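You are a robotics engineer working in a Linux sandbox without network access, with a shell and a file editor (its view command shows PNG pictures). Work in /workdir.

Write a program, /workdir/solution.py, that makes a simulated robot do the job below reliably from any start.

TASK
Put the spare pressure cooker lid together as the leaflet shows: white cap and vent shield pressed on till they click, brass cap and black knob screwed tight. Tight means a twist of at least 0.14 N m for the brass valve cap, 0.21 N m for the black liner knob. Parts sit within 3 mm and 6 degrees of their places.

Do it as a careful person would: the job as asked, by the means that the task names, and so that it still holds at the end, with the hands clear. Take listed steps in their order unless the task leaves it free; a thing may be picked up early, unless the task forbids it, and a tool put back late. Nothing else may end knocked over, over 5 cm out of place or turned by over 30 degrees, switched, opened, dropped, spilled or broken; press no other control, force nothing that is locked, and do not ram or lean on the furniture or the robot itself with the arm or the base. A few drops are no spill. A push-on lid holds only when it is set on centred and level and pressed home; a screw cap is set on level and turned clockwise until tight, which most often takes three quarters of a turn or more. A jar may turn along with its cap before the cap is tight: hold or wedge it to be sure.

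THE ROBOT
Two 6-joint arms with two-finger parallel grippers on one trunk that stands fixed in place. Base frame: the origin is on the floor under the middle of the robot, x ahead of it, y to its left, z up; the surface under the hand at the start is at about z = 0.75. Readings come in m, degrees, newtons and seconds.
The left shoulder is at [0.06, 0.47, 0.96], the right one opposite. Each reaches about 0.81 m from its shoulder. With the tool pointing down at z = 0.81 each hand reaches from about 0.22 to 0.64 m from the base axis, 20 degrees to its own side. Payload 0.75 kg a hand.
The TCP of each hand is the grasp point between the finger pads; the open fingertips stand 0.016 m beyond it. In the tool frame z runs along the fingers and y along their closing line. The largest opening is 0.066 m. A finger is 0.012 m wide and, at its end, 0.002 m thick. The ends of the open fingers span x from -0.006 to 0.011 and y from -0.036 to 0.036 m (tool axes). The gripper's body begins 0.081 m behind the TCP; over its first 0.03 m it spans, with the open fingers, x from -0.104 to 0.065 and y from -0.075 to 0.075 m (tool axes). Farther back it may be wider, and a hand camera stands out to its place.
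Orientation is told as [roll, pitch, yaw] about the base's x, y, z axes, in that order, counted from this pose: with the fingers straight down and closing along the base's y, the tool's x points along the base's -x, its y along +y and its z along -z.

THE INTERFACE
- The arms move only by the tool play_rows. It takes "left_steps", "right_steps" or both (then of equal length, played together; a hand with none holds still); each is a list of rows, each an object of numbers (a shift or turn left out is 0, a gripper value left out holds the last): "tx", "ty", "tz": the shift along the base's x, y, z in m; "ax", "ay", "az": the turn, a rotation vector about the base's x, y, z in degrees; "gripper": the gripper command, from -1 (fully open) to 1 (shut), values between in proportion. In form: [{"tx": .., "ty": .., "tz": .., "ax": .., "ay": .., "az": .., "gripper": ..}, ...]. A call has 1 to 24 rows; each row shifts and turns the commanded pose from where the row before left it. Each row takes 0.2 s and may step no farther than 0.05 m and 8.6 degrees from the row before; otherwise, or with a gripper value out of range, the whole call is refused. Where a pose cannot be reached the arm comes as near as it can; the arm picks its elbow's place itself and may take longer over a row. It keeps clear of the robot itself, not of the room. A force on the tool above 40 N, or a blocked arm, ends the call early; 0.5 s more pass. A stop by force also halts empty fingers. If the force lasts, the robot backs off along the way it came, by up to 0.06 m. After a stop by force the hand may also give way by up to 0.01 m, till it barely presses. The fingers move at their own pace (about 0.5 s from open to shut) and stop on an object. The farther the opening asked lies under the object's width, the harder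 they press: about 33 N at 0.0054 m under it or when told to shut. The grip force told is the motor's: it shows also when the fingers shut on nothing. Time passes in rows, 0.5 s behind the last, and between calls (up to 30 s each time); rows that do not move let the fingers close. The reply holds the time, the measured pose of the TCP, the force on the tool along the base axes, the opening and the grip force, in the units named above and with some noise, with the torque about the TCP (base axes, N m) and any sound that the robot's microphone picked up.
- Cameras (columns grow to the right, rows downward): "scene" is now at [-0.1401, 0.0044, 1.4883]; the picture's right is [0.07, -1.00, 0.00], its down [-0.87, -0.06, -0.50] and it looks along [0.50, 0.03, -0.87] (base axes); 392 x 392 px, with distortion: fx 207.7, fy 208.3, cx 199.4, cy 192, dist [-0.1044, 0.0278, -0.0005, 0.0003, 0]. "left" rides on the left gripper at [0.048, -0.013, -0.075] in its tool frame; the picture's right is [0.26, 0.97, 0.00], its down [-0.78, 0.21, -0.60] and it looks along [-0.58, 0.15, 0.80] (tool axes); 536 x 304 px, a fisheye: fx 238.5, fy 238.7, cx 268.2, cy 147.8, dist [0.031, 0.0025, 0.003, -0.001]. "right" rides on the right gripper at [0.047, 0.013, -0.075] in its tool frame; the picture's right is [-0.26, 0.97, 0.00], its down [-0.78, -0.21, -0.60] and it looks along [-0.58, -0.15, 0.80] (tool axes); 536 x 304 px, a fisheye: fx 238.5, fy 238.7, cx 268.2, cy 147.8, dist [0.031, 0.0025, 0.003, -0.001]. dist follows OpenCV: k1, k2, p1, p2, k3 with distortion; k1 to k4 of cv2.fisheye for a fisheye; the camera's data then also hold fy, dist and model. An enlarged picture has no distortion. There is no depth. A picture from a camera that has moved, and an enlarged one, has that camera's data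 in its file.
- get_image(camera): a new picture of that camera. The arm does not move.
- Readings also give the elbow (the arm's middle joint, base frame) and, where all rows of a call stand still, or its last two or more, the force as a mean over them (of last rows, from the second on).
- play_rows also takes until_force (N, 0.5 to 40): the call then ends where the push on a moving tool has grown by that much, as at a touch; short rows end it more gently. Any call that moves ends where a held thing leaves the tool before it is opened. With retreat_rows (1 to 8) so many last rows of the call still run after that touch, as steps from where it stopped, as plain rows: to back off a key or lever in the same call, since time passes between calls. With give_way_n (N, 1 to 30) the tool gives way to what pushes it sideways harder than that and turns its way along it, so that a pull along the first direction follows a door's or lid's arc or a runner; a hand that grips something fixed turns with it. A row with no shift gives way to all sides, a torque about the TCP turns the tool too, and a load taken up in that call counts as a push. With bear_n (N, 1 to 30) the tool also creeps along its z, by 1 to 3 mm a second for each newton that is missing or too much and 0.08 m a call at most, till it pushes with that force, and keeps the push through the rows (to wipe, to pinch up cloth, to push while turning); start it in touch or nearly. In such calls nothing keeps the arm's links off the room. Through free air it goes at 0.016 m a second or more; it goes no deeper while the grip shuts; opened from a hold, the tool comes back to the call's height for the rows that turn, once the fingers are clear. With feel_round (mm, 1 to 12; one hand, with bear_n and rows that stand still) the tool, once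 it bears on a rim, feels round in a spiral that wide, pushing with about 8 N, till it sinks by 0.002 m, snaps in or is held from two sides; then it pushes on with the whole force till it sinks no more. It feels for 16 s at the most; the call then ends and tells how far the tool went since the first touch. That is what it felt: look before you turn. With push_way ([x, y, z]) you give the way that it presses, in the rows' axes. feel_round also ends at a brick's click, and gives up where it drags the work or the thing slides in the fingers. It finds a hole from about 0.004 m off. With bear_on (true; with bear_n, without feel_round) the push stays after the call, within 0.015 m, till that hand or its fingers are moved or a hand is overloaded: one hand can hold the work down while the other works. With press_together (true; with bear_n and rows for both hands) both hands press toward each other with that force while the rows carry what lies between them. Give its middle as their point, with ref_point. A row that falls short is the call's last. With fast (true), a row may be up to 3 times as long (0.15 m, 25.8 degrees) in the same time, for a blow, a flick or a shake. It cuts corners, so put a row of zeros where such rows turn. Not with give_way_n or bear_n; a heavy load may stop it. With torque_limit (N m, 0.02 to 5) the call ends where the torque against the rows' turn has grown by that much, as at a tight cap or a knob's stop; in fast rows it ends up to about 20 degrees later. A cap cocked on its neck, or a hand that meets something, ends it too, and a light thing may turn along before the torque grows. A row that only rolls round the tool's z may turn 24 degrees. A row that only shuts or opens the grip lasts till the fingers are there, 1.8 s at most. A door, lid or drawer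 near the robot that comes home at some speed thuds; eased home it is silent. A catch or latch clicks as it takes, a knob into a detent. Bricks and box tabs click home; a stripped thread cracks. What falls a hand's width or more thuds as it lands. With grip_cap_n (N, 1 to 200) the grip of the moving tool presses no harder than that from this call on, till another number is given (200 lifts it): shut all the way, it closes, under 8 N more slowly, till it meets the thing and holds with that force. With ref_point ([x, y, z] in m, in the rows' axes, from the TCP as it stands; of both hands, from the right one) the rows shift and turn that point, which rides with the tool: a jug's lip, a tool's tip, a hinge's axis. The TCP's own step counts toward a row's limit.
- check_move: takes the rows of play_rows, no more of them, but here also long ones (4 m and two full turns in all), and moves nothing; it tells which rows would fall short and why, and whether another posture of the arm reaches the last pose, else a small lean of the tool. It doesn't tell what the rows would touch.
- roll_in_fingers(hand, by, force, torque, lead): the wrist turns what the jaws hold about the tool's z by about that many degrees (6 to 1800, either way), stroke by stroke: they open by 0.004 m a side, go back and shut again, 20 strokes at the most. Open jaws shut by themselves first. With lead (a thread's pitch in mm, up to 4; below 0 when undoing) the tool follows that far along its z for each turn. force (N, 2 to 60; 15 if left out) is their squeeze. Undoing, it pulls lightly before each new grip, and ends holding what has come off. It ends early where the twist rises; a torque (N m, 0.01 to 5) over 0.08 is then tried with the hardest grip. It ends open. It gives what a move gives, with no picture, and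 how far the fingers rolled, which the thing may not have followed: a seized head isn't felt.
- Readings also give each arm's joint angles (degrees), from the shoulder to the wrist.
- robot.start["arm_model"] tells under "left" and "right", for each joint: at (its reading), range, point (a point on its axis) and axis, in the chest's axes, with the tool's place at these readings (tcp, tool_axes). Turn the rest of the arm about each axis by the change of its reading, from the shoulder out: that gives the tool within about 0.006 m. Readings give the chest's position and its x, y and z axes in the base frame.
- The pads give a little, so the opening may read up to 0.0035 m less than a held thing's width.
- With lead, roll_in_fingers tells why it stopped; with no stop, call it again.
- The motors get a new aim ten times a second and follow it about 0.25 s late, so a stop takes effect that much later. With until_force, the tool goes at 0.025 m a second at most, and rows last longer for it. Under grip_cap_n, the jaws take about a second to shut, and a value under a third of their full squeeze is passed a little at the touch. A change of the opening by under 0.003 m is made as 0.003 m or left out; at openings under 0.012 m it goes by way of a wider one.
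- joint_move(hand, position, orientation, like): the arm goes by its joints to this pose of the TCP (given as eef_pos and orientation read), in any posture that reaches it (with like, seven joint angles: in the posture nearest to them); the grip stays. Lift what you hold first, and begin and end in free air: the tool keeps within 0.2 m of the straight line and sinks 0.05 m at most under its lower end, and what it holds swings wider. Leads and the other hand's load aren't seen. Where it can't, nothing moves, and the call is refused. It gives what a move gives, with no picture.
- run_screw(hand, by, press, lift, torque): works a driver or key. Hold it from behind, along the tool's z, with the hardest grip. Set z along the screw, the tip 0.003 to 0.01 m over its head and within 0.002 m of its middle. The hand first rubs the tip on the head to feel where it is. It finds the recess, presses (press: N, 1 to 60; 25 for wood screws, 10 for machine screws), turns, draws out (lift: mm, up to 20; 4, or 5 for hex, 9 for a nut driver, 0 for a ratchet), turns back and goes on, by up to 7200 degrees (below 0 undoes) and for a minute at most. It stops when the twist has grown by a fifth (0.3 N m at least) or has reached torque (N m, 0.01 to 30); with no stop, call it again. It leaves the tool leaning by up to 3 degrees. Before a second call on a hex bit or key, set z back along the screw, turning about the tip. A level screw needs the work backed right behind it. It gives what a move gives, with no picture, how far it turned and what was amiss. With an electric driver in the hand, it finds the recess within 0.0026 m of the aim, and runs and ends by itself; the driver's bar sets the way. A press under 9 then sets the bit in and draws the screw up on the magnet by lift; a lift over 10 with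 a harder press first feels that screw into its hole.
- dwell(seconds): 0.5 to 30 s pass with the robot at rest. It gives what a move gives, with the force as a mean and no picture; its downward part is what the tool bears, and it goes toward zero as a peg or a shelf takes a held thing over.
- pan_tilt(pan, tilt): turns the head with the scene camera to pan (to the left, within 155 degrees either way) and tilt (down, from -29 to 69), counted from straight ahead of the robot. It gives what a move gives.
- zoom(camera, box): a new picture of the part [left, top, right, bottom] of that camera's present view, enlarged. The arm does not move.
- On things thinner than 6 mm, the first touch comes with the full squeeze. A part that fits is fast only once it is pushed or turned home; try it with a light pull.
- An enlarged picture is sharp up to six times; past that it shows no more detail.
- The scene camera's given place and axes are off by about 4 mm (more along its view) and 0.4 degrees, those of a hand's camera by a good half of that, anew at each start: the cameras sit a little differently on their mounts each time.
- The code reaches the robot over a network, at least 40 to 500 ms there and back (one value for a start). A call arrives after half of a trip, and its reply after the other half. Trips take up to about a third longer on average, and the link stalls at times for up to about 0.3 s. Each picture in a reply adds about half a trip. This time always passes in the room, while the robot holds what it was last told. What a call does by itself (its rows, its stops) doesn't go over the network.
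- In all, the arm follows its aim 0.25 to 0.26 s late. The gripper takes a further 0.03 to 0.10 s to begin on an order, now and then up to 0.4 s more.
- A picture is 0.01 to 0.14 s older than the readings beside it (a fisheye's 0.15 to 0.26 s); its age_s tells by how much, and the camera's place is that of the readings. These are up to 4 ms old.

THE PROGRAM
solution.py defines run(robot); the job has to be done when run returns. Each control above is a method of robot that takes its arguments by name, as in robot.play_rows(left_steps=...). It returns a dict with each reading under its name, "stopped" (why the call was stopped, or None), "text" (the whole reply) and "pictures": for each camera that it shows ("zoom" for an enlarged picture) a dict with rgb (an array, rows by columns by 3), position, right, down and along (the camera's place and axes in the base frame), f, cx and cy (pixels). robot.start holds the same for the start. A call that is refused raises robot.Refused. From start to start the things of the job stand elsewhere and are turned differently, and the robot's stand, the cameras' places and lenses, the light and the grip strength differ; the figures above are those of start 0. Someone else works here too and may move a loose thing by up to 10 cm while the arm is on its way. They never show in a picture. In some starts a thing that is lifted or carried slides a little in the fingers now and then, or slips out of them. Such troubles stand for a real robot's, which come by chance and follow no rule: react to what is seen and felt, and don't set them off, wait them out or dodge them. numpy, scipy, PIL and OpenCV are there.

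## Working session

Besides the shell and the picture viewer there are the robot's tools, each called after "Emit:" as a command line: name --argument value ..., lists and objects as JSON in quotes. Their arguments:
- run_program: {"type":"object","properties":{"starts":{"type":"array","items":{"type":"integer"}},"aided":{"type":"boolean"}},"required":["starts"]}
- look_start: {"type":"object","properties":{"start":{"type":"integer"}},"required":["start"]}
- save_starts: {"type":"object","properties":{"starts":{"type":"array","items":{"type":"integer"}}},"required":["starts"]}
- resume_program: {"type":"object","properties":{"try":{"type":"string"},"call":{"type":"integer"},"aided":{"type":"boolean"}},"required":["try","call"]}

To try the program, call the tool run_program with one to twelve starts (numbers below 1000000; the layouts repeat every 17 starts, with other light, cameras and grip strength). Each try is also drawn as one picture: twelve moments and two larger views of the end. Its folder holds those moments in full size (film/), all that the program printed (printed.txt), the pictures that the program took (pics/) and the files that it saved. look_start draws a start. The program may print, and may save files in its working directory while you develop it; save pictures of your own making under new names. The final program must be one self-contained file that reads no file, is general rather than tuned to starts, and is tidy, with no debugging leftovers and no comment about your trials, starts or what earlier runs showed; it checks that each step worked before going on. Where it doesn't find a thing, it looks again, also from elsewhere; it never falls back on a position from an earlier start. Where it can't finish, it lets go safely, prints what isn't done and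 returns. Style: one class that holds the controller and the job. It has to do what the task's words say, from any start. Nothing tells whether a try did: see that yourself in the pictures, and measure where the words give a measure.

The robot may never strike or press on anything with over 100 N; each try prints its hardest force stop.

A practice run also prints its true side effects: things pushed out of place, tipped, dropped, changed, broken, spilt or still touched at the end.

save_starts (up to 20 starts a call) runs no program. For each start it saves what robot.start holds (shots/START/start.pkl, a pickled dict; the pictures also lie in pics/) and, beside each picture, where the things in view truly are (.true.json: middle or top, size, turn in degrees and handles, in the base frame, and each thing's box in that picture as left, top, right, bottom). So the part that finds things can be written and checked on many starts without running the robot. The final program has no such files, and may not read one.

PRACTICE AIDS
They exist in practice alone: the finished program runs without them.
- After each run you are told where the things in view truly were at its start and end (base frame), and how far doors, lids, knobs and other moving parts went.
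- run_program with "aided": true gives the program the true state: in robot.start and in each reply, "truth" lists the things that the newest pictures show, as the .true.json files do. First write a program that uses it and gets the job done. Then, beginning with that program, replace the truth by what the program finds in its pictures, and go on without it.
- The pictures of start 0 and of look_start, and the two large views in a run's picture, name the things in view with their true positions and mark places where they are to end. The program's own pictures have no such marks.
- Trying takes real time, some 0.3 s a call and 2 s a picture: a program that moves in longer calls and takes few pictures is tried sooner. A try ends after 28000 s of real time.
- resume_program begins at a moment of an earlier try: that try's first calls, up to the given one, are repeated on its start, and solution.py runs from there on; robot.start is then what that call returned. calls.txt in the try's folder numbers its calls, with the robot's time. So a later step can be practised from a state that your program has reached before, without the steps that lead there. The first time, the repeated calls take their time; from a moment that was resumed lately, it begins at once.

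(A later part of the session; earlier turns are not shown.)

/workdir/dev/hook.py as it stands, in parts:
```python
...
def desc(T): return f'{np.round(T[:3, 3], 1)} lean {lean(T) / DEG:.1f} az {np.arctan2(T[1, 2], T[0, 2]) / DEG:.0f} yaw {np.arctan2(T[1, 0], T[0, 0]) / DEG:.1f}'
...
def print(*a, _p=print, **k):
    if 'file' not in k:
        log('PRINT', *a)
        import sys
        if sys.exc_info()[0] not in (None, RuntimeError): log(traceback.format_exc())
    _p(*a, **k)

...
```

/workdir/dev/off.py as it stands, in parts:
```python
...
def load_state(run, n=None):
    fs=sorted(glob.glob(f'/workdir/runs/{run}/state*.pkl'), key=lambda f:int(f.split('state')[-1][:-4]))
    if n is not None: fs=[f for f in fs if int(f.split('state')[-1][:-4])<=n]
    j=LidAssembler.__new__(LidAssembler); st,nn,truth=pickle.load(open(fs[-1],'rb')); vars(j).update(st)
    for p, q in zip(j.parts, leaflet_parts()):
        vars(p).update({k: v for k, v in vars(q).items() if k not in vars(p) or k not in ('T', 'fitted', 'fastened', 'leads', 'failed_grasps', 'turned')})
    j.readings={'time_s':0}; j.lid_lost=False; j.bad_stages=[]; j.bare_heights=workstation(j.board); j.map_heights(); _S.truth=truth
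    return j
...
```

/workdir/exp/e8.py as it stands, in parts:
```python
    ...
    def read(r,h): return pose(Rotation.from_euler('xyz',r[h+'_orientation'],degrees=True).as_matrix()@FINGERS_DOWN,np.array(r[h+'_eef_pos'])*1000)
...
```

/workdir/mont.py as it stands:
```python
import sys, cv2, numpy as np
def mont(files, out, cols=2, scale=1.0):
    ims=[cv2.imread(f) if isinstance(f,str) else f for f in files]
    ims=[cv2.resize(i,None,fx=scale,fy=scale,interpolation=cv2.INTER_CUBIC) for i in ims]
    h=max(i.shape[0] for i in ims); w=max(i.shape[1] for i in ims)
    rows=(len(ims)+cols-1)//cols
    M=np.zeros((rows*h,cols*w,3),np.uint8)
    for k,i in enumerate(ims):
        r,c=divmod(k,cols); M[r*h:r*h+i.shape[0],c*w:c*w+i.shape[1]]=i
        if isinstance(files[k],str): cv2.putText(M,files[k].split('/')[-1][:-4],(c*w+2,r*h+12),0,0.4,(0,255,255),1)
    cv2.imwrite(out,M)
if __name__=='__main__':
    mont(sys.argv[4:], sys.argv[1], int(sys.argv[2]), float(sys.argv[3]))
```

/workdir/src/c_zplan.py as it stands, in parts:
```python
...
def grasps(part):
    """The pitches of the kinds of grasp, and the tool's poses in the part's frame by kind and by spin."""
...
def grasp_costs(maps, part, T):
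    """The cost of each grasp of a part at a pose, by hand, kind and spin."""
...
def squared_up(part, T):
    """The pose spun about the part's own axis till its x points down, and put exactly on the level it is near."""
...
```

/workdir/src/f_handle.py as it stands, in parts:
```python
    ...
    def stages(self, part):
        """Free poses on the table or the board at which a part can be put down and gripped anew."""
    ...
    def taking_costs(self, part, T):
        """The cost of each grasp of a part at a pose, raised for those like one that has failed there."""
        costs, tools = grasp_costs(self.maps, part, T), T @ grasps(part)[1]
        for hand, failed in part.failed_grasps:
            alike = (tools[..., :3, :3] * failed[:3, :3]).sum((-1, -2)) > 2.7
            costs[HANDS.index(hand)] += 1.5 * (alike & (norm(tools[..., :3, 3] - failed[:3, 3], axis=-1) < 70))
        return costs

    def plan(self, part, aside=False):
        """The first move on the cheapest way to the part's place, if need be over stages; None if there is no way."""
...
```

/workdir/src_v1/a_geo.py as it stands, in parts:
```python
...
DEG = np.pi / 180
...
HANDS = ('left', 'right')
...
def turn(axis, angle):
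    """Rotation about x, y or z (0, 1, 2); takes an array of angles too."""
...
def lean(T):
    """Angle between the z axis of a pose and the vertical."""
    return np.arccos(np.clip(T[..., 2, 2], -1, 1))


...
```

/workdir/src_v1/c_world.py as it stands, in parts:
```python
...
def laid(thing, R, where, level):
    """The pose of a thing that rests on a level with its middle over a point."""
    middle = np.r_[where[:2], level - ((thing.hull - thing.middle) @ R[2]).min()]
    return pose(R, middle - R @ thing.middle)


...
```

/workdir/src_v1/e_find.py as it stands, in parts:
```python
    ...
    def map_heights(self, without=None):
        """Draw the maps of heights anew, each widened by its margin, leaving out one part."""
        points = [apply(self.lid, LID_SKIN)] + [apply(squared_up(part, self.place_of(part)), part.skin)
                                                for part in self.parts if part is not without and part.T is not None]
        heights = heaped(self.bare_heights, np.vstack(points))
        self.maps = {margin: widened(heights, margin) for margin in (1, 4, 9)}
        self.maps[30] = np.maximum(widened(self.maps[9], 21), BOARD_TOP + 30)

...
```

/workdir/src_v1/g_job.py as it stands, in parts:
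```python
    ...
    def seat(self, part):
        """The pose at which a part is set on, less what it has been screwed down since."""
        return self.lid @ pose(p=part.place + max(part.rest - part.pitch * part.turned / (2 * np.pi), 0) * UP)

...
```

```bash
cd /workdir; cat src/c_zplan.py; cat dev/off.py; ls runs/043_start143 runs/043_start143/* | head -80; sed -n 78,95p runs/043_start143/calls.txt | cut -c1-250
```

```text
# Choosing grasps

SPINS = np.arange(48) * 7.5 * DEG
LEAST_GAP = 2.8


def freedom(q):
    """How far, at the least, postures are from a joint's limit, the stretched arm and the straight wrist."""
    low, high = np.array([-150, -60, 33, -140, 20, -160]) * DEG, np.array([150, 65, 140, 140, 118, 160]) * DEG
    return np.minimum(q - low, high - q).min(-1)


def awkwardness(hand, tools):
    """The cost of the postures for tool poses; infinite where the hand cannot be there and a little above."""
    q = joints(hand, tools)
    room = np.minimum(freedom(q), freedom(joints(hand, shift(z=30) @ tools)))
    cost = 1.5 * np.clip(1 - room / (30 * DEG), 0, 1) ** 2 + 0.06 * (q[..., 3] ** 2 + q[..., 5] ** 2)
    return np.where(room > 1 * DEG, cost, np.inf)


def crampedness(maps, tools, opening):
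    """The cost of tool poses for coming close to things; infinite where the gripper would touch."""
    tips, rest = fingertips(opening), behind_fingertips(opening)
    room = headroom(maps[9], tools, rest)
    cost = 0.5 * (headroom(maps[4], tools, tips) < 0.5) + np.clip(1 - room / 25, 0, 1)
    return np.where((headroom(maps[1], tools, tips) > 0.5) & (room > 3), cost, np.inf)


def holding_costs(maps, part, hand, tools):
    """The cost of tool poses at which a hand is to grip a part or let it go."""
    return awkwardness(hand, tools) + crampedness(maps, tools, part.width + 2 * LEAST_GAP)


def grasps(part):
    """The pitches of the kinds of grasp, and the tool's poses in the part's frame by kind and by spin."""
    pitch = (np.arange(-50, 51, 5) if part.large else np.arange(-140, 141, 5)) * DEG
    R = tool_axes(0, pitch)
    if part.grip[1]:
        R, pitch = np.vstack([R, tool_axes(np.pi, pitch)]), np.r_[pitch, pitch]
    sin, cos = np.abs(np.sin(pitch)), np.abs(np.cos(pitch))
    # A thin part that lies flat is taken with the very tips, and one that stands on its head further from that end.
    short = np.maximum(4 * sin + 5 * cos + 1.4 - part.width / 2, 0) / np.maximum(sin, 0.6)
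    short *= (sin > 0.6) & (not part.large)
    lower = max(part.grip[2] + 8 - part.height, 0) * (np.abs(pitch) > 100 * DEG)
    at = part.grip - lower[:, None] * UP - R @ PAD - short[:, None] * R[:, :, 2]
    return pitch, pose(turn(2, SPINS)) @ pose(R, at)[:, None]


def grasp_costs(maps, part, T):
    """The cost of each grasp of a part at a pose, by hand, kind and spin."""
    tools = T @ grasps(part)[1]
    costs = np.full((2,) + tools.shape[:2], np.inf)
    sloping = np.abs(tools[..., 2, 1])
    usable = (tools[..., 2, 2] < -0.45) & (sloping < 0.4)
    for cost, hand in zip(costs, HANDS):
        cost[usable] = awkwardness(hand, tools[usable]) + 20 * sloping[usable] ** 2
    usable = np.isfinite(costs).any(0)
    if usable.any():
        costs[:, usable] += crampedness(maps, tools[usable], part.width + 2 * LEAST_GAP)
    return costs


def widest_opening(maps, part, tool):
    for gap in (8, 6, 4):
        if headroom(maps[4], tool, fingertips(part.width + 2 * gap)) > 0:
            return part.width + 2 * gap
    return part.width + 2 * LEAST_GAP


def backed_off(tool, distance):
    """The tool drawn back, midway between straight up and along its fingers."""
    return pose(p=unit(UP - tool[:3, 2]) * distance) @ tool


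def squared_up(part, T):
    """The pose spun about the part's own axis till its x points down, and put exactly on the level it is near."""
    if not part.large and 10 * DEG < lean(T) < 170 * DEG:
        T = T @ pose(turn(2, np.arctan2(-T[2, 1], -T[2, 0])))
    gaps = apply(T, part.hull)[:, 2].min() - np.array([TABLE, BOARD_TOP, LID_FLOOR])
    gap = gaps[np.abs(gaps).argmin()]
    return shift(z=-gap * (abs(gap) < 5)) @ T


def spun(T, axis, angles):
    """A pose turned anticlockwise about the z axis of another."""
    return axis @ pose(turn(2, angles)) @ inv(axis) @ T


def near_poses(T):
    """A pose and some that are shifted and turned a little on the level, with a penalty for all but the first."""
    turned = spun(T, pose(p=T[:3, 3]), np.array([0, -8, 8]) * DEG)
    poses = np.vstack([T[None]] + [pose(p=at) @ turned for at in ball(0, 6)[1::3]])
    return poses, 2.0 * (np.arange(len(poses)) > 0)
import sys, json, pickle, glob, time
sys.path.append("/workdir"); from mont import mont
src=open('/workdir/solution.py').read()
exec(compile(src,'solution','exec'))
def load_state(run, n=None):
    fs=sorted(glob.glob(f'/workdir/runs/{run}/state*.pkl'), key=lambda f:int(f.split('state')[-1][:-4]))
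    if n is not None: fs=[f for f in fs if int(f.split('state')[-1][:-4])<=n]
    j=LidAssembler.__new__(LidAssembler); st,nn,truth=pickle.load(open(fs[-1],'rb')); vars(j).update(st)
    for p, q in zip(j.parts, leaflet_parts()):
        vars(p).update({k: v for k, v in vars(q).items() if k not in vars(p) or k not in ('T', 'fitted', 'fastened', 'leads', 'failed_grasps', 'turned')})
    j.readings={'time_s':0}; j.lid_lost=False; j.bad_stages=[]; j.bare_heights=workstation(j.board); j.map_heights(); _S.truth=truth
    return j
def pic(run,n):
    zs=[int(l.split()[0]) for l in open(f'/workdir/runs/{run}/calls.txt') if l.split()[-1]=='zoom']
    ps=sorted(int(f.split('/')[-1][:-9]) for f in glob.glob(f'/workdir/runs/{run}/pics/*_zoom.png'))
    n=ps[zs.index(n)-(len(zs)-len(ps))]
    d=json.load(open(f'/workdir/runs/{run}/pics/{n:03d}_zoom.json')); d['rgb']=cv2.imread(f'/workdir/runs/{run}/pics/{n:03d}_zoom.png')[:,:,::-1].copy(); return d
def tool_view(j,run,n,hand,opening):
    p=pic(run,n); arm=j.arms[hand]
    v=make_view(np.clip(p['rgb']*j.gains[hand],0,255).astype(np.uint8),p['f'],(p['cx'],p['cy']),camera_pose(p))
    v.q=joints(hand,v.T@inv(arm.given_mount)); v.tool=j.true_pose(hand,v.q); v.T=v.tool@arm.mount
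    for piece in (np.vstack([FINGER_TIP, FINGER_ROOT]), np.vstack([FINGER_ROOT, FINGER_CARRIER])):
        for finger in both_fingers(piece, opening): hide(v, apply(v.tool, finger), 3)
    return v
runs/043_start143/calls.txt
runs/043_start143/film.png
runs/043_start143/log.txt
runs/043_start143/printed.txt
runs/043_start143/solution.py
runs/043_start143/state80.pkl
runs/043_start143/v0064_insp.jpg
runs/043_start143/v0069_insp.jpg
runs/043_start143/v0071_insp.jpg
runs/043_start143/v0074_insp.jpg
runs/043_start143/v0076_insp.jpg
runs/043_start143/v0078_insp.jpg
runs/043_start143/v0080_insp.jpg
runs/043_start143/v0082_insp.jpg
runs/043_start143/v0086_loose.jpg
runs/043_start143/v0091_insp.jpg
runs/043_start143/v0118_insp.jpg
runs/043_start143/v0125_insp.jpg
runs/043_start143/v0132_insp.jpg
runs/043_start143/v0139_insp.jpg
runs/043_start143/v0146_insp.jpg
runs/043_start143/v0153_insp.jpg
runs/043_start143/v0160_insp.jpg

runs/043_start143:
calls.txt
film
film.png
log.txt
pics
printed.txt
solution.py
state80.pkl
v0064_insp.jpg
v0069_insp.jpg
v0071_insp.jpg
v0074_insp.jpg
v0076_insp.jpg
v0078_insp.jpg
v0080_insp.jpg
v0082_insp.jpg
v0086_loose.jpg
v0091_insp.jpg
v0118_insp.jpg
v0125_insp.jpg
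v0132_insp.jpg
v0139_insp.jpg
v0146_insp.jpg
v0153_insp.jpg
v0160_insp.jpg

runs/043_start143/film:
00_0s.png
01_18s.png
02_44s.png
03_66s.png
04_87s.png
05_114s.png
06_143s.png
07_173s.png
08_211s.png
09_254s.png
10_304s.png
11_350s.png

runs/043_start143/pics:
000_left.json
000_left.png
000_right.json
000_right.png
000_scene.json
000_scene.png
010_scene.json
010_scene.png
011_zoom.json
011_zoom.png
012_zoom.json
012_zoom.png
013_zoom.json
013_zoom.png
78 185.7 s zoom
79 189.6 s play_rows
80 189.8 s zoom
81 192.4 s play_rows
82 192.6 s zoom
83 194.3 s play_rows
84 196.9 s play_rows
85 197.8 s joint_move
86 198.1 s zoom
87 199.2 s joint_move
88 200.1 s joint_move
89 202.4 s play_rows
90 204.6 s play_rows
91 204.9 s zoom
92 210.7 s play_rows
93 213.0 s play_rows
94 213.2 s zoom
95 213.6 s zoom
```

```bash
cd /workdir; cat src/c_world.py; cat dev/hook.py
```

```text
# The gripper, in its tool frame; a finger's y is counted outward from its pad.

FULL_OPENING = 65.9
PAD = np.array([2.8, 0.0, 12.0])
FINGER_TIP = np.array([[7.8, 0, 16], [7.8, 1.6, 16], [-2.2, 0, 16], [-2.2, 1.6, 16]])
FINGER_ROOT = np.array([[17.2, 4.3, -32], [17.2, 23.3, -32], [-18.3, 4.3, -32], [-18.3, 23.3, -32]])
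FINGER_CARRIER = np.array([[x, y, z] for x in (-20, 27) for y in (-2, 30) for z in (-45, -60)], float)
GRIPPER_BODY = np.array([[x, y, z] for z, half in ((-81, 75), (-96, 75), (-111, 75), (-128, 45), (-145, 30))
                         for x in np.linspace(-104, 65, 13) for y in np.arange(-half, half + 1, 15)
                         if z == -81 or x in (-104, 65) or abs(y) == half])


def both_fingers(points, opening):
    return [(points + (0, opening / 2, 0)) * (1, side, 1) for side in (1, -1)]


def finger_edges(opening):
    """Points and tangents along the edges that outline the fingertips for the hand's camera."""
    share = np.linspace(0.12, 0.88, 14)[:, None]
    lines = [(FINGER_TIP[0], FINGER_TIP[2] - FINGER_TIP[0])]
    lines += [(FINGER_TIP[k], 0.3 * (FINGER_ROOT[k] - FINGER_TIP[k])) for k in (1, 2)]
    points, tangents = along_lines(lines, share)
    return np.vstack(both_fingers(points, opening)), np.vstack(both_fingers(tangents, 0))


def finger_cloud(opening, shares):
    """Points on cuts through both fingers, at shares of the way from tip to root."""
    cuts = [FINGER_TIP + share * (FINGER_ROOT - FINGER_TIP) for share in shares]
    points = np.vstack([np.linspace(cut[k], cut[k + 2], 4) for cut in cuts for k in (0, 1)])
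    return np.vstack(both_fingers(points, opening))


def fingertips(opening):
    return finger_cloud(opening, (0, 0.1, 0.2, 0.32, 0.45))


def behind_fingertips(opening):
    return np.vstack([finger_cloud(opening, (0.6, 0.8, 1)), *both_fingers(FINGER_CARRIER, opening), GRIPPER_BODY])


# The things of the job. The lid's frame lies in the middle of its floor, a part's in the middle of its underside.

TABLE, BOARD_TOP, LID_FLOOR, PLATE_TOP = 750.0, 762.0, 796.0, 809.0
BOARD_HALF = np.array([170.0, 420.0, 0.0])
BOARD_CORNERS = BOARD_HALF * [(1, 1, 0), (-1, 1, 0), (-1, -1, 0), (1, -1, 0)]
BOARD_SOCKETS = [body([(0, 0, 0), (9.5, 0, 0), (9.5, 12, 0), (0, 12, 0)], (-123, y, 0)) for y in (-165, 165)]
VALVE_SEAT, FLOAT_SEAT, VENT_PIPE = np.array([[-52, 0, 0], [30, -46, 0], [32, 44, 0]], float)
LID_BULK = [body([(0, -8, 0), (107, -8, 0), (107, 0, 0), (0, 0, 0)]),
            body([(112, -8, 0), (117, -8, 0), (117, 13, 0), (112, 13, 0)])]
LID_FITTINGS = [
    body([(0, 0, 0), (12, 0, WALL), (12, 10, RIM), (3.95, 10, WALL), (3.95, 36.3, BROW), (3.15, 37.1, RIM),
          (0, 37.1, 0)]),
    body([(5.25, 0, 0), (9, 0, WALL), (9, 14, RIM), (6.25, 14, RIM), (5.25, 13, 0)], VALVE_SEAT),
    body([(4.1, 0, 0), (9, 0, WALL), (9, 14, RIM), (5.1, 14, RIM), (4.1, 13, 0)], FLOAT_SEAT),
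    body([(1.75, 0, 0), (8.5, 0, WALL), (8.5, 14, BROW), (7.05, 16, RIM), (1.75, 16, RIM)], VENT_PIPE)]
LID_WALLS = [body([(89.3, 0, 0), (92.25, 0, 0), (92.25, 8.5, RIM), (89.3, 8.5, RIM)]),
             body([(107.4, -5, 0), (112, -5, 0), (112, 13, RIM), (107.4, 13, RIM)])]


def new_thing(name, colour, shape, holes=(), **more):
    """A thing with the points of its hull and of its skin; T is where it was last seen."""
    hull, skin = surface(shape, None), surface(shape, 0.8)
    for r, at in holes:
        skin = skin[norm((skin - at)[:, :2], axis=1) > r - 0.1]
    return SimpleNamespace(name=name, colour=colour, shape=shape, hull=hull, skin=skin, T=None,
                           radius=hull[:, 0].max(), height=hull[:, 2].max(), middle=UP * hull[:, 2].max() / 2, **more)


LID = new_thing('lid', 'grey', LID_FITTINGS + LID_WALLS)
LID_SKIN = surface(LID.shape + LID_BULK, 0.8)


def new_part(name, colour, profile, place, entry, grip, width, holes=(), clear=0.0, rest=0.0,
             fixing=None, pitch=0.0, torque=0.0):
    """A part goes to a place in the lid's frame and is gripped at a point of its own, where it has a width.

    Over its place, it is clear of everything at the height clear, enters its seat at entry, and is set down at rest.
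    """
    shape = [body(profile)] + [body([(r, 0, 0), (r + 0.3, 0, 0), (r + 0.3, 3, 0), (r, 3, RIM)], at) for r, at in holes]
    return new_thing(name, colour, shape, holes, place=np.array(place, float), clear=max(clear, entry), entry=entry,
                     rest=rest, grip=np.array(grip, float), width=width, keyed=bool(holes), large=profile[1][0] > 50,
                     fixing=fixing, pitch=pitch, torque=torque, turned=0.0, fastened=False, fitted=False,
                     leads=[], failed_grasps=[], used_stages=[])


def leaflet_parts():
    """The parts in the order in which the leaflet fits them."""
    return [
        new_part('red float', 'red',
                 [(0, 0, 0), (4, 0, WALL | BROW), (4, 10.2, 0), (6.2, 10.2, WALL | BROW), (6.2, 22.4, BROW),
                  (5.1, 24, RIM), (0, 24, 0)],
                 place=FLOAT_SEAT + 3.3 * UP, entry=10.7, grip=(0, 0, 18.5), width=12.4),
        new_part('white cap', 'grey',
                 [(7.6, 0, RIM), (10.25, 0, RIM | WALL), (10.25, 13, RIM), (8, 15, RIM), (0, 15, 0), (0, 11, 0),
                  (6.5, 11, 0), (6.5, 1, RIM)],
                 place=FLOAT_SEAT + 19.5 * UP, entry=8, grip=(0, 0, 7.8), width=20.5, rest=1.5, fixing='press'),
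        new_part('plunger', 'brass',
                 [(0, 0, 0), (3.6, 0, RIM), (5, 1.7, WALL | BROW), (5, 25, RIM), (4.05, 26, RIM), (0, 26, 0)],
                 place=VALVE_SEAT + 2 * UP, entry=12, grip=(0, 0, 21.5), width=10),
        new_part('brass cap', 'brass',
                 [(10, 0, RIM), (13.5, 0, RIM | WALL), (13.5, 27, RIM), (7, 28.5, BROW), (0, 29, 0), (0, 24, 0),
                  (9.4, 24, 0), (9.4, 1, 0)],
                 place=VALVE_SEAT + 6 * UP, entry=8, grip=(0, 0, 17), width=27, clear=22, rest=4.5,
                 fixing='screw', pitch=1.5, torque=0.14),
        new_part('vent shield', 'grey',
                 [(10, 0, RIM), (13, 0, RIM | WALL), (13, 22, RIM), (10, 25, RIM), (0, 25, 0), (0, 16, 0), (9, 16, 0),
                  (9, 1, RIM)],
                 place=VENT_PIPE + 2.5 * UP, entry=13.5, grip=(0, 0, 14), width=26, rest=1.5, fixing='press'),
        new_part('sealing ring', 'blue',
                 [(93.9, 0, RIM), (104.2, 0, RIM | WALL), (104.2, 17.5, RIM), (102.2, 20, RIM), (95, 20, RIM),
                  (93.9, 16.1, RIM)],
                 place=(0, 0, 2), entry=11, grip=(0, 99, 15), width=10.3, rest=3),
        new_part('liner plate', 'grey',
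                 [(4.2, 0, 0), (84.6, 0, 0), (84.6, 3, RIM), (13.1, 3, WALL), (13.1, 18, RIM), (4.2, 18, RIM)],
                 place=(0, 0, 10), entry=27, grip=(0, 0, 11.5), width=26.2,
                 holes=[(14.8, VALVE_SEAT), (11.8, FLOAT_SEAT), (14.3, VENT_PIPE)]),
        new_part('black knob', 'black',
                 [(4.9, 0, RIM), (16, 0, RIM | WALL), (16, 17, RIM), (12, 21, RIM), (0, 21, 0), (0, 15, 0),
                  (4.3, 15, 0), (4.3, 1, 0)],
                 place=(0, 0, 28), entry=9.6, grip=(0, 0, 10.5), width=32, rest=7,
                 fixing='screw', pitch=1.25, torque=0.21)]


def board_edges():
    """Points and tangents along the board's top, and along the foot of its near side."""
    share = np.linspace(0.03, 0.97, 50)[:, None]
    lines = list(zip(BOARD_CORNERS, np.roll(BOARD_CORNERS, -1, 0) - BOARD_CORNERS))
    lines.append((lines[1][0] + (TABLE - BOARD_TOP) * UP, lines[1][1]))
    return along_lines(lines, share)


def laid(thing, R, where, level):
    """The pose of a thing that rests on a level with its middle over a point."""
    middle = np.r_[where[:2], level - ((thing.hull - thing.middle) @ R[2]).min()]
    return pose(R, middle - R @ thing.middle)


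def attitudes(leans, headings):
    return [turn(2, heading) @ turn(1, angle * DEG) for angle in leans
            for heading in np.arange(headings if angle % 180 else 1) * 2 * np.pi / headings]


# Telling things apart

def colours(rgb):
    """Masks of the pixels of each colour."""
    r, g, b = np.moveaxis(rgb.astype(np.float32) + 4, -1, 0)
    masks = {'red': r > 2 * g, 'blue': (b > 1.45 * r) & (b > 1.05 * g), 'green': (g > 1.13 * r) & (g > 1.08 * b)}
    masks['brass'] = (b < 0.56 * g) & (r > 0.75 * g) & ~masks['red']
    masks['grey'] = masks['black'] = ~np.any(list(masks.values()), 0)
    return masks


def pixels_at(view, pixels):
    return view.rgb[tuple(pixels[shown(view, pixels)].astype(int).T[::-1])]


def tint(view, points):
    """The gains that make the colour at some points grey."""
    rgb = pixels_at(view, project(view, points)).astype(float) + 1
    return np.median(rgb.mean(1, keepdims=True) / rgb, axis=0) if len(rgb) else np.ones(3)


def colour_match(view, thing, T):
    """From 0 to 1, how well the colour inside the outline of a thing, and round it, suits the thing."""
    inside = project(view, apply(T, thing.skin[::len(thing.skin) // 500 + 1]))
    around = inside.mean(0) + unit(inside - inside.mean(0)) * 0.65 * np.ptp(inside, axis=0).max()
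    inside, around = pixels_at(view, inside), pixels_at(view, around)
    if min(len(inside), len(around)) < 20:
        return 0.0
    share = {colour: mask.mean() for colour, mask in colours(inside).items()}
    match = min(share[thing.colour] / 0.35, 1)
    if thing.colour in ('black', 'grey'):
        brightness = np.percentile(inside.mean(1), 80) / (np.median(around.mean(1)) + 1)
        match *= np.clip((1.4 - brightness) / 0.4 if thing.colour == 'black' else (brightness - 0.3) / 0.3, 0, 1)
        match *= np.clip(1.4 - 4 * (share['red'] + share['brass'] + share['blue']), 0, 1)
    return match


def shows_mouth(view, part, T):
    """Whether the top of a part faces the camera and yet is as dark in its middle as the part's open end would be."""
    if unit(apply(inv(T), view.T[:3, 3]) - part.middle)[2] < 0.25:
        return False
    mouth, circle = part.shape[0].profile[0, 0], turn(2, SPINS)[:, :, 0]
    middle, edge = (np.median(sample(view.smooth, project(view, apply(
        T, radii[:, None, None] * circle + (part.height - 1.5) * UP))).mean(2))
        for radii in (np.linspace(0.1, 0.85, 12) * mouth, np.linspace(0.6, 2.5, 3) + mouth))
    return middle < 0.78 * edge


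def rated(views, thing, T, spread, prior=None, windows=(5, 3, 2, 2)):
    """The fit of a thing, its score lowered where its colour is wrong or little of it shows."""
    fit = align(views, thing.shape, T, spread, thing.middle, prior, windows)
    fit.score *= colour_match(views[0], thing, fit.T) * min(fit.seen / 0.3, 1)
    return fit


def search(view, thing, starts, reach, spread, keep=4):
    """Slide a thing from each start by up to reach millimetres and fit the likeliest; the best fit comes first."""
    size = scale(view, apply(starts[0], thing.middle))
    coarse = shrunk(view, (90 if thing.radius > 50 else 36) / norm([thing.radius, thing.height / 2]) / size)
    radius = int(reach * size * coarse.f / view.f) + 2
    slid = [slid_level(coarse, thing.shape, T, thing.middle, radius) for T in starts]
    slid = sorted(slid, key=lambda s: -s[0])[:3 * keep]
    slid = sorted(slid, key=lambda s: -s[0] * colour_match(coarse, thing, s[1]))[:keep]
    fits = [rated([coarse], thing, T, spread, windows=(4, 2.5, 2)) for _, T in slid]
    fine = shrunk(view, 5 / size)
    if fine.f > coarse.f:
        fits = [rated([fine], thing, fit.T, spread, T, (4, 2.5, 2)) for fit, (_, T) in zip(fits, slid)]
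    return sorted(fits, key=lambda fit: -fit.score)


def alignment(part, T, other):
    """The cosine between a part's axes at two poses; the plunger's outline is much the same either way round."""
    cosine = T[:3, 2] @ other[:3, 2]
    return abs(cosine) if part.name == 'plunger' else cosine


def spring_side(view, plunger, T):
    """Above zero where the fine dashes of the plunger's spring lie on the half that a pose takes for the upper one."""
    eye = apply(inv(T), view.T[:3, 3])
    a, z = np.meshgrid(np.arctan2(eye[1], eye[0]) + np.linspace(-0.9, 0.9, 60), np.arange(2.5, 23.55, 0.1))
    pixels = project(view, apply(T, np.dstack([plunger.radius * np.cos(a), plunger.radius * np.sin(a), z])))
    wall = sample(view.smooth, pixels)
    fine = cv2.GaussianBlur(wall, (0, 0), 1.5) - cv2.GaussianBlur(wall, (0, 0), 1.5, sigmaY=6)
    fine = (norm(fine, axis=2) * shown(view, pixels)) ** 2
    return np.log((fine[z > 14].mean() + 0.01) / (fine[z < 11].mean() + 0.01))


def blobs(view, size):
    """Pixels round which edges run in all directions, as round a small thing."""
    shows = (view.hidden == 0)[..., None]
    length = norm(np.dstack([view.gx, view.gy]), axis=2, keepdims=True)
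    gx, gy = (g * shows * np.sqrt(length / (length + 6)) / (length + 1) for g in (view.gx, view.gy))
    xx, xy, yy = (cv2.GaussianBlur((a * b).sum(2), (0, 0), size) for a, b in ((gx, gx), (gx, gy), (gy, gy)))
    roundness = (xx + yy) / 2 - np.hypot((xx - yy) / 2, xy)
    peaks = (roundness == cv2.dilate(roundness, np.ones((int(2 * size),) * 2))) & (roundness > 0.08)
    return np.argwhere(peaks)[:, ::-1].astype(float)


# A map of heights, with a cell for each square millimetre

MAP_CORNER, MAP_SIZE = np.array([-100, -950]), (1200, 1900)


def cells(points):
    index = np.clip((points[..., :2] - MAP_CORNER + 0.5).astype(int), 0, np.array(MAP_SIZE) - 1)
    return index[..., 0], index[..., 1]


def workstation(board):
    """Heights of the table and the board, the leaflet behind it, the tray beside it and the robot's own base."""
    grid = np.dstack([*np.indices(MAP_SIZE), np.zeros(MAP_SIZE)]) + np.r_[MAP_CORNER, 0]
    x, y, _ = np.moveaxis(apply(inv(board), grid), -1, 0)
    heights = np.where((np.abs(x) < BOARD_HALF[0]) & (np.abs(y) < BOARD_HALF[1]), BOARD_TOP, TABLE)
    heights = np.where((x > 182) & (np.abs(y) < 230), np.minimum(TABLE + 1.6 * (x - 182), 1010), heights)
    heights[(y > 545) | (grid[..., 0] < 190)] = 835
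    return heaped(heights.astype(np.float32), apply(board, surface(BOARD_SOCKETS, 0.8)))


def heaped(heights, points):
    heights = heights.copy()
    np.maximum.at(heights, cells(points), points[:, 2].astype(np.float32))
    return heights


def widened(heights, margin):
    """Heights spread sideways by a margin, in the shape of an octagon."""
    heights = cv2.dilate(heights, np.ones((2 * int(0.42 * margin + 0.5) + 1,) * 2, np.uint8))
    return cv2.dilate(heights, cv2.getStructuringElement(cv2.MORPH_CROSS, (3, 3)), iterations=int(0.58 * margin + 0.5))


def headroom(heights, T, points):
    """How far the lowest of some points stays above the map, for each pose."""
    points = apply(T, points)
    return (points[..., 2] - heights[cells(points)]).min(-1)


LEANINGS = np.array(attitudes((0, 3, 7, 11, 15, 19, 24, 30), 16))


def at_rest(heights, thing, where):
    """The lowest pose in which a wide, flat thing can lie on a map with its middle over a point."""
    poses = pose(LEANINGS, np.r_[where[:2], 0] - LEANINGS @ thing.middle)
    rises = -headroom(heights, poses, thing.skin[::53])
    return shift(z=rises.min()) @ poses[rises.argmin()]


# ---- development hooks
import pickle, time, traceback
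np.set_printoptions(precision=2, suppress=True, linewidth=200)
_LOG = []; _S = SimpleNamespace(job=None, n=0, truth={}, f=None, data=[], t0=time.time())
def log(*a):
    if _S.f is None: _S.f = open('log.txt', 'w')
    print(f'[{_S.n} {_S.job.readings["time_s"]:.0f}s]' if _S.job else '', *a, file=_S.f, flush=True)
def slim(v): return SimpleNamespace(**{k: x for k, x in vars(v).items() if k not in ('gx', 'gy', 'smooth', 'maps')})
def fat(v):
    w = make_view(v.rgb, v.f, v.centre, v.T); vars(w).update(vars(v)); return w
def dump(name, obj): pickle.dump(obj, open(name + '.pkl', 'wb'))
def overlay(view, items, z=1):
    im = cv2.resize(view.rgb[:, :, ::-1], None, fx=z, fy=z, interpolation=cv2.INTER_CUBIC).copy()
    for c in cv2.findContours(view.hidden.copy(), cv2.RETR_LIST, cv2.CHAIN_APPROX_SIMPLE)[0]: cv2.polylines(im, [(c * z).astype(np.int32)], True, (255, 160, 0), 1)
    for (shape, T), col in zip(items, [(255, 0, 255), (0, 255, 255), (255, 255, 0), (0, 0, 255)] * 9):
        uv = traced(view, shape, T, 5 / z / scale(view, T[:3, 3]))[1]
        for u in uv[in_picture(view, uv)]: cv2.circle(im, tuple(np.round(((u + .5) * z - .5) * 8).astype(int)), 7, col, -1, cv2.LINE_AA, 3)
    return im
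def snap(tag, view, items, text=''):
    im = overlay(view, items); cv2.putText(im, f'{_S.n} {tag} {text}', (3, 14), 0, .5, (0, 0, 0), 3); cv2.putText(im, f'{_S.n} {tag} {text}', (3, 14), 0, .5, (0, 255, 255), 1)
    cv2.imwrite(f'v{_S.n:04d}_{tag}.jpg', im)
def desc(T): return f'{np.round(T[:3, 3], 1)} lean {lean(T) / DEG:.1f} az {np.arctan2(T[1, 2], T[0, 2]) / DEG:.0f} yaw {np.arctan2(T[1, 0], T[0, 0]) / DEG:.1f}'
def wrap_method(name, after=None, before=None):
    old = getattr(LidAssembler, name, None)
    if old is None: return
    def new(self, *a, **k):
        _S.job = self
        if before: before(self, *a, **k)
        r = old(self, *a, **k)
        if after: after(self, r, *a, **k)
        return r
    setattr(LidAssembler, name, new)
def _call(self, r, control, **k):
    _S.n += 1
    for t in r.get('truth') or []: _S.truth[t['name']] = dict(t, n=_S.n)
    if r.get('stopped'): log('STOPPED', control, r['stopped'])
    known = ('time_s', 'left_', 'right_', 'chest', 'head pan', 'truth')
    extra = [l for l in r['text'].splitlines() if l.strip() and not l.startswith(known) and 'joints allow' not in l]
    if extra and control not in ('zoom', 'get_image'): log('TEXT', control, ' | '.join(extra)[:400])
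wrap_method('call', _call)
TN=dict(zip(['red float','white cap','plunger','brass cap','vent shield','sealing ring','liner plate','black knob'],['red float','white float cap','safety valve plunger','brass valve cap','vent shield','blue sealing ring','aluminum liner plate','black liner knob']))
DU = np.r_[1, 1, 1, DEG, DEG, DEG]
def truth_pose(name):
    t = _S.truth[TN.get(name, name)]; return np.array(t['centre']) * 1000, t
def tr(name):
    if TN.get(name, name) not in _S.truth: return ''
    c, t = truth_pose(name); return f'(truth {c} tilt {t["tilt"]} yaw {t["yaw"]} @{t["n"]})'
def _view(s, r, *a, **k): _S.view = r
wrap_method('hand_view', _view)
wrap_method('sight_lid', lambda s, r, view, doubt: log('lid', round(r.score, 2), desc(r.T)) if r.score < .5 else 0)
wrap_method('calibrate_mount', lambda s, r, h: log('mount', h, r) if not r else 0)
wrap_method('calibrate', lambda s, r: log('calib', desc(s.lid), tr('spare cooker lid'), *[s.arms[h].errors / DEG for h in HANDS], s.gains))
wrap_method('find_small', lambda s, r, wanted, *a: log('leads', [(p.name, [(round(float(f.score), 2), apply(f.T, p.middle).round()) for f in p.leads[:2]]) for p in wanted]))
wrap_method('inspect', lambda s, r, p, lead: (log('inspect', p.name, r, *((apply(p.T, p.middle).round(1), f'lean {lean(p.T)/DEG:.1f}') if r else ()), tr(p.name)), snap('insp', _S.view, [(p.shape, p.T if r else lead)], p.name)))
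def _plan(s, r, p, **k):
    if r is None: return log('PLAN none', p.name)
    h, g, T, last = r.hand, r.grasp, r.goal, r.last
    log('PLAN', p.name, h, 'last' if last else 'stage', f'pitch {np.arctan2(np.hypot(*g[:2, 2]), -g[2, 2]) / DEG * -np.sign(g[2, 0]):.0f}', 'q pick', (joints(h, p.T @ g) / DEG).round(), 'put', (joints(h, T @ g) / DEG).round(), desc(T))
wrap_method('plan', _plan)
def _pre(s, *a, **k): _S.old = SimpleNamespace(lid=s.lid, grasp=s.held.grasp if s.held else None)
wrap_method('settle', lambda s, r, h, *a, **k: log(f' settle {_S.n - _S.n0}x {r:.1f}', (difference(a[0], s.true_pose(h), *a[1:2] or [PAD]) / DU).round(1), forces(s, h) if r > 1.8 else ''), lambda s, *a, **k: setattr(_S, 'n0', _S.n))
wrap_method('fingers', lambda s, r, h, o: log(f' fingers {o:.1f} -> {r:.1f} F {s.readings[h + "_grip_force"]}'))
def forces(s, h): return f'F {np.array(s.readings[h + "_contact_force"])} M {np.array(s.readings[h + "_moment"])}'
def _lower(s, r, T, depth, force=0):
    h = s.held.hand; log(f' lower to {depth:.1f} push {force:.0f} -> {r:.1f}', (difference(s.true_pose(h) @ inv(s.held.grasp), T) / DU).round(1), forces(s, h))
wrap_method('lower', _lower)

def save(j, tag=''):
    dump(f'state{_S.n}{tag}', ({k: v for k, v in vars(j).items() if k not in ('robot', 'maps', 'readings', 'bare_heights', 'dbg')}, _S.n, _S.truth))
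def begin(robot, path=None):
    if path is None:
        j = LidAssembler(robot); _S.job = j
        for t in robot.start.get('truth') or []: _S.truth[t['name']] = dict(t, n=0)
        return j
    j = LidAssembler.__new__(LidAssembler); _S.job = j
    state, _S.n, _S.truth = pickle.load(open(path, 'rb')); vars(j).update(state)
    for p, q in zip(j.parts, leaflet_parts()):
        vars(p).update({k: v for k, v in vars(q).items() if k not in vars(p) or k not in ('T', 'fitted', 'fastened', 'leads', 'failed_grasps', 'turned')})
    vars(j).setdefault('clicked', False); vars(j).setdefault('bad_stages', []); vars(j).setdefault('lid_lost', False); vars(j).setdefault('lid_home', j.lid[:3, 3])
    j.robot, j.readings = robot, dict(robot.start); j.bare_heights = workstation(j.board); j.map_heights(without=j.held.part if j.held else None)
    return j

def _hop(s, r, p, h):
    v, fit, pts, off = s.dbg; log(f'SITS {p.name} {r:.1f} score {fit.score:.2f} col {colour_match(v, p, fit.T):.2f}', (off / DU).round(1), tr(p.name), tr('spare cooker lid')); snap('sits', v, [(pts, fit.T)], f'{r:.1f} {fit.score:.2f}')
wrap_method('height_over_place', _hop)
wrap_method('tighten', lambda s, r, p, a, push: log('TIGHTEN', r, np.array(s.dbg), tr('spare cooker lid')))
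wrap_method('refit_board', lambda s, r, v, p: log(' board', desc(s.board)))
wrap_method('twist', lambda s, r, p, a, push: log(f'TWIST {a / DEG:.0f} {r} push {push} total {p.turned / DEG:.0f}', forces(s, s.held.hand), 'q', (s.read_joints(s.held.hand) / DEG).round(), tr(p.name), tr('spare cooker lid')))
wrap_method('fit', lambda s, r, p: (log('FITTED', p.name, f'real {time.time() - _S.t0:.0f}'), save(s)))
wrap_method('recover', None, lambda s: log('RECOVER'))
def print(*a, _p=print, **k):
    if 'file' not in k:
        log('PRINT', *a)
        import sys
        if sys.exc_info()[0] not in (None, RuntimeError): log(traceback.format_exc())
    _p(*a, **k)

def snaps(tag, views, items, text=''):
    ims = [overlay(v, items) for v in views]; h = max(len(i) for i in ims)
    im = np.hstack([cv2.resize(i, (h, h)) for i in ims])
    for c, w in (((0, 0, 0), 3), ((0, 255, 255), 1)): cv2.putText(im, f'{_S.n} {tag} {text}', (3, 34), 0, .6, c, w)
    cv2.imwrite(f'v{_S.n:04d}_{tag}.jpg', im)
def wrap_always(name, after):
    old = getattr(LidAssembler, name)
    def new(s, *a, **k):
        was = SimpleNamespace(lid=s.lid, grasp=s.held.grasp if s.held else None, T={p.name: p.T for p in s.parts}); s.dbg = None
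        try: return old(s, *a, **k)
        finally:
            if s.dbg is not None: after(s, was, s.dbg[0], s.dbg[1], *a, **k)
    setattr(LidAssembler, name, new)
wrap_always('refit_loose', lambda s, was, vs, f, h, p: (log(f' loose {f.score:.2f}', difference(f.T, was.T[p.name], p.middle) / DU), snaps('loose', vs, [(p.shape, f.T)], f'{p.name} {f.score:.2f}')))
wrap_always('refit_held', lambda s, was, vs, f: (log(f' held {f.score:.2f}', difference(inv(s.held.grasp), inv(was.grasp), apply(was.grasp, PAD)) / DU), snaps('held', vs, [(s.held.part.shape, f.T)], f'{f.score:.2f}')))
wrap_always('refit_lid', lambda s, was, vs, f, *a, **k: (log(f' lidfit {f.score:.2f}', difference(f.T, was.lid) / DU), snaps('lid', vs, [(s.dbg[2], f.T)], f'{f.score:.2f}')))
wrap_method('grip', lambda s, r, p, h, g: log(' gripped', tr('spare cooker lid')) if p.turned else 0)
wrap_method('survey', lambda s, r, *a: (log('SURVEYED', f'real {time.time() - _S.t0:.0f}'), save(s)))
wrap_method('sweep', lambda s, r, *a: log('SWEPT', r), lambda s, p, st: log('SWEEP', p.name))
wrap_method('open_fingers', lambda s, r: log(' released', *[tr(p.name) for p in s.parts if p is _S.part]) if not _S.part.turned else 0, lambda s: setattr(_S, 'part', s.held.part))

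def _pc(s, r, poses):
    if len(poses) <= 48 and not np.isfinite(r[0] if len(poses) == 28 else r.min()):
        h = s.held; tools = poses @ h.grasp; g = h.grasp
        log('INFEASIBLE', h.part.name, len(poses), 'best', r.min().round(2), 'awk', awkwardness(h.hand, tools)[[0]], awkwardness(h.hand, tools).min(), 'q', (joints(h.hand, tools[0]) / DEG).round(),
            'tips', headroom(s.maps[1], tools, fingertips(h.part.width + 5.6))[0].round(1), 'body', headroom(s.maps[9], tools, behind_fingertips(h.part.width + 5.6))[0].round(1),
            'off plan', (difference(g, h.planned, PAD) / DU).round(1)); save(s, '')
wrap_method('placing_costs', _pc)
```

```bash
cd /workdir; cat > tmp/t143.py <<'E'
exec(open('dev/off.py').read())
j=load_state('043_start143')
for p in j.parts: print(p.name, None if p.T is None else desc(p.T))
print('lid',desc(j.lid))
p=j.parts[0]
p.T=laid(p,turn(1,np.pi),np.array([436.2,-1.1,0]),762)
print(desc(p.T))
j.map_heights(without=p)
pitch,holds=grasps(p)
c=j.taking_costs(p,squared_up(p,p.T))
print('take'); 
for h in (0,1): print(HANDS[h],[(round(a/DEG),round(float(x),1)) for a,x in zip(pitch,c[h].min(-1)) if np.isfinite(x)])
c=grasp_costs(j.maps,p,j.seat(p))
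print('seat')
for h in (0,1): print(HANDS[h],[(round(a/DEG),round(float(x),1)) for a,x in zip(pitch,c[h].min(-1)) if np.isfinite(x)])
st=j.stages(p); print(len(st))
from collections import defaultdict
d=defaultdict(set)
for T in st:
    c=j.taking_costs(p,T).min(-1)
    for h in (0,1):
        d[(round(lean(T)/DEG),h)]|={round(a/DEG) for a,x in zip(pitch,c[h]) if np.isfinite(x)}
for k in d: print(k,sorted(d[k]))
print(j.plan(p))
E
python3 tmp/t143.py; python3 mont.py tmp/m.jpg 3 0.8 runs/043_start143/v0082_insp.jpg runs/043_start143/v0086_loose.jpg runs/043_start143/v0118_insp.jpg runs/043_start143/film/07_173s.png runs/043_start143/film/08_211s.png runs/043_start143/film/09_254s.png
```

```text
red float [481.3  35.1 761.2] lean 0.4 az -135 yaw -0.0
white cap [ 339.4 -111.9  760.7] lean 89.5 az -25 yaw -25.4
plunger [515.9  -7.7 761.3] lean 0.6 az 27 yaw 0.0
brass cap [ 402.9 -504.8  762.8] lean 0.4 az 111 yaw 0.0
vent shield [ 355.5 -226.7  750.9] lean 0.3 az -171 yaw -0.0
sealing ring [614.  184.4 762. ] lean 0.0 az -143 yaw 0.0
liner plate [ 630.6 -389.4  762. ] lean 0.0 az 177 yaw 0.6
black knob [ 408.1 -362.8  762.7] lean 0.1 az -107 yaw 0.0
lid [ 539.4 -167.1  796. ] lean 0.0 az 0 yaw 0.0
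[436.2  -1.1 786. ] lean 180.0 az 0 yaw 180.0
take
left []
right []
seat
left []
right [(-60, 1.0), (-55, 0.8), (-50, 0.5), (-45, 0.4), (-40, 0.2), (-35, 0.3), (-30, 0.3), (-25, 0.3), (-20, 0.4), (-15, 0.4), (-10, 0.5), (-5, 0.7), (0, 0.6), (5, 0.3), (10, 0.2), (15, 0.1), (20, 0.1), (25, 0.1), (30, 0.2), (35, 0.2), (40, 0.3), (45, 0.3), (50, 0.5), (55, 0.7), (60, 0.9)]
195
(0, 0) [-45, -40, -35, -30, -25, -20, -15, -10, -5, 0, 5, 10, 15, 20, 25, 30, 35, 40, 45, 50, 55, 60]
(0, 1) [-45, -40, -35, -30, -25, -20, -15, -10, -5, 0, 5, 10, 15, 20, 25, 30, 35, 40, 45, 50, 55, 60]
(90, 0) [-130, -125, -120, -115, -110, -105, -100, -95, -90, -85, -80, -75, -70, -65, -60, -55, -50, -45, -40, 50, 55, 60, 65, 70, 75, 80, 85, 90, 95, 100, 105, 110, 115, 120, 125, 130, 135, 140]
(90, 1) [-125, -120, -115, -110, -105, -100, -95, -90, -85, -80, -75, -70, -65, -60, -55, -50, -45, -40, 55, 60, 65, 70, 75, 80, 85, 90, 95, 100, 105, 110, 115, 120, 125, 130, 135, 140]
None
```

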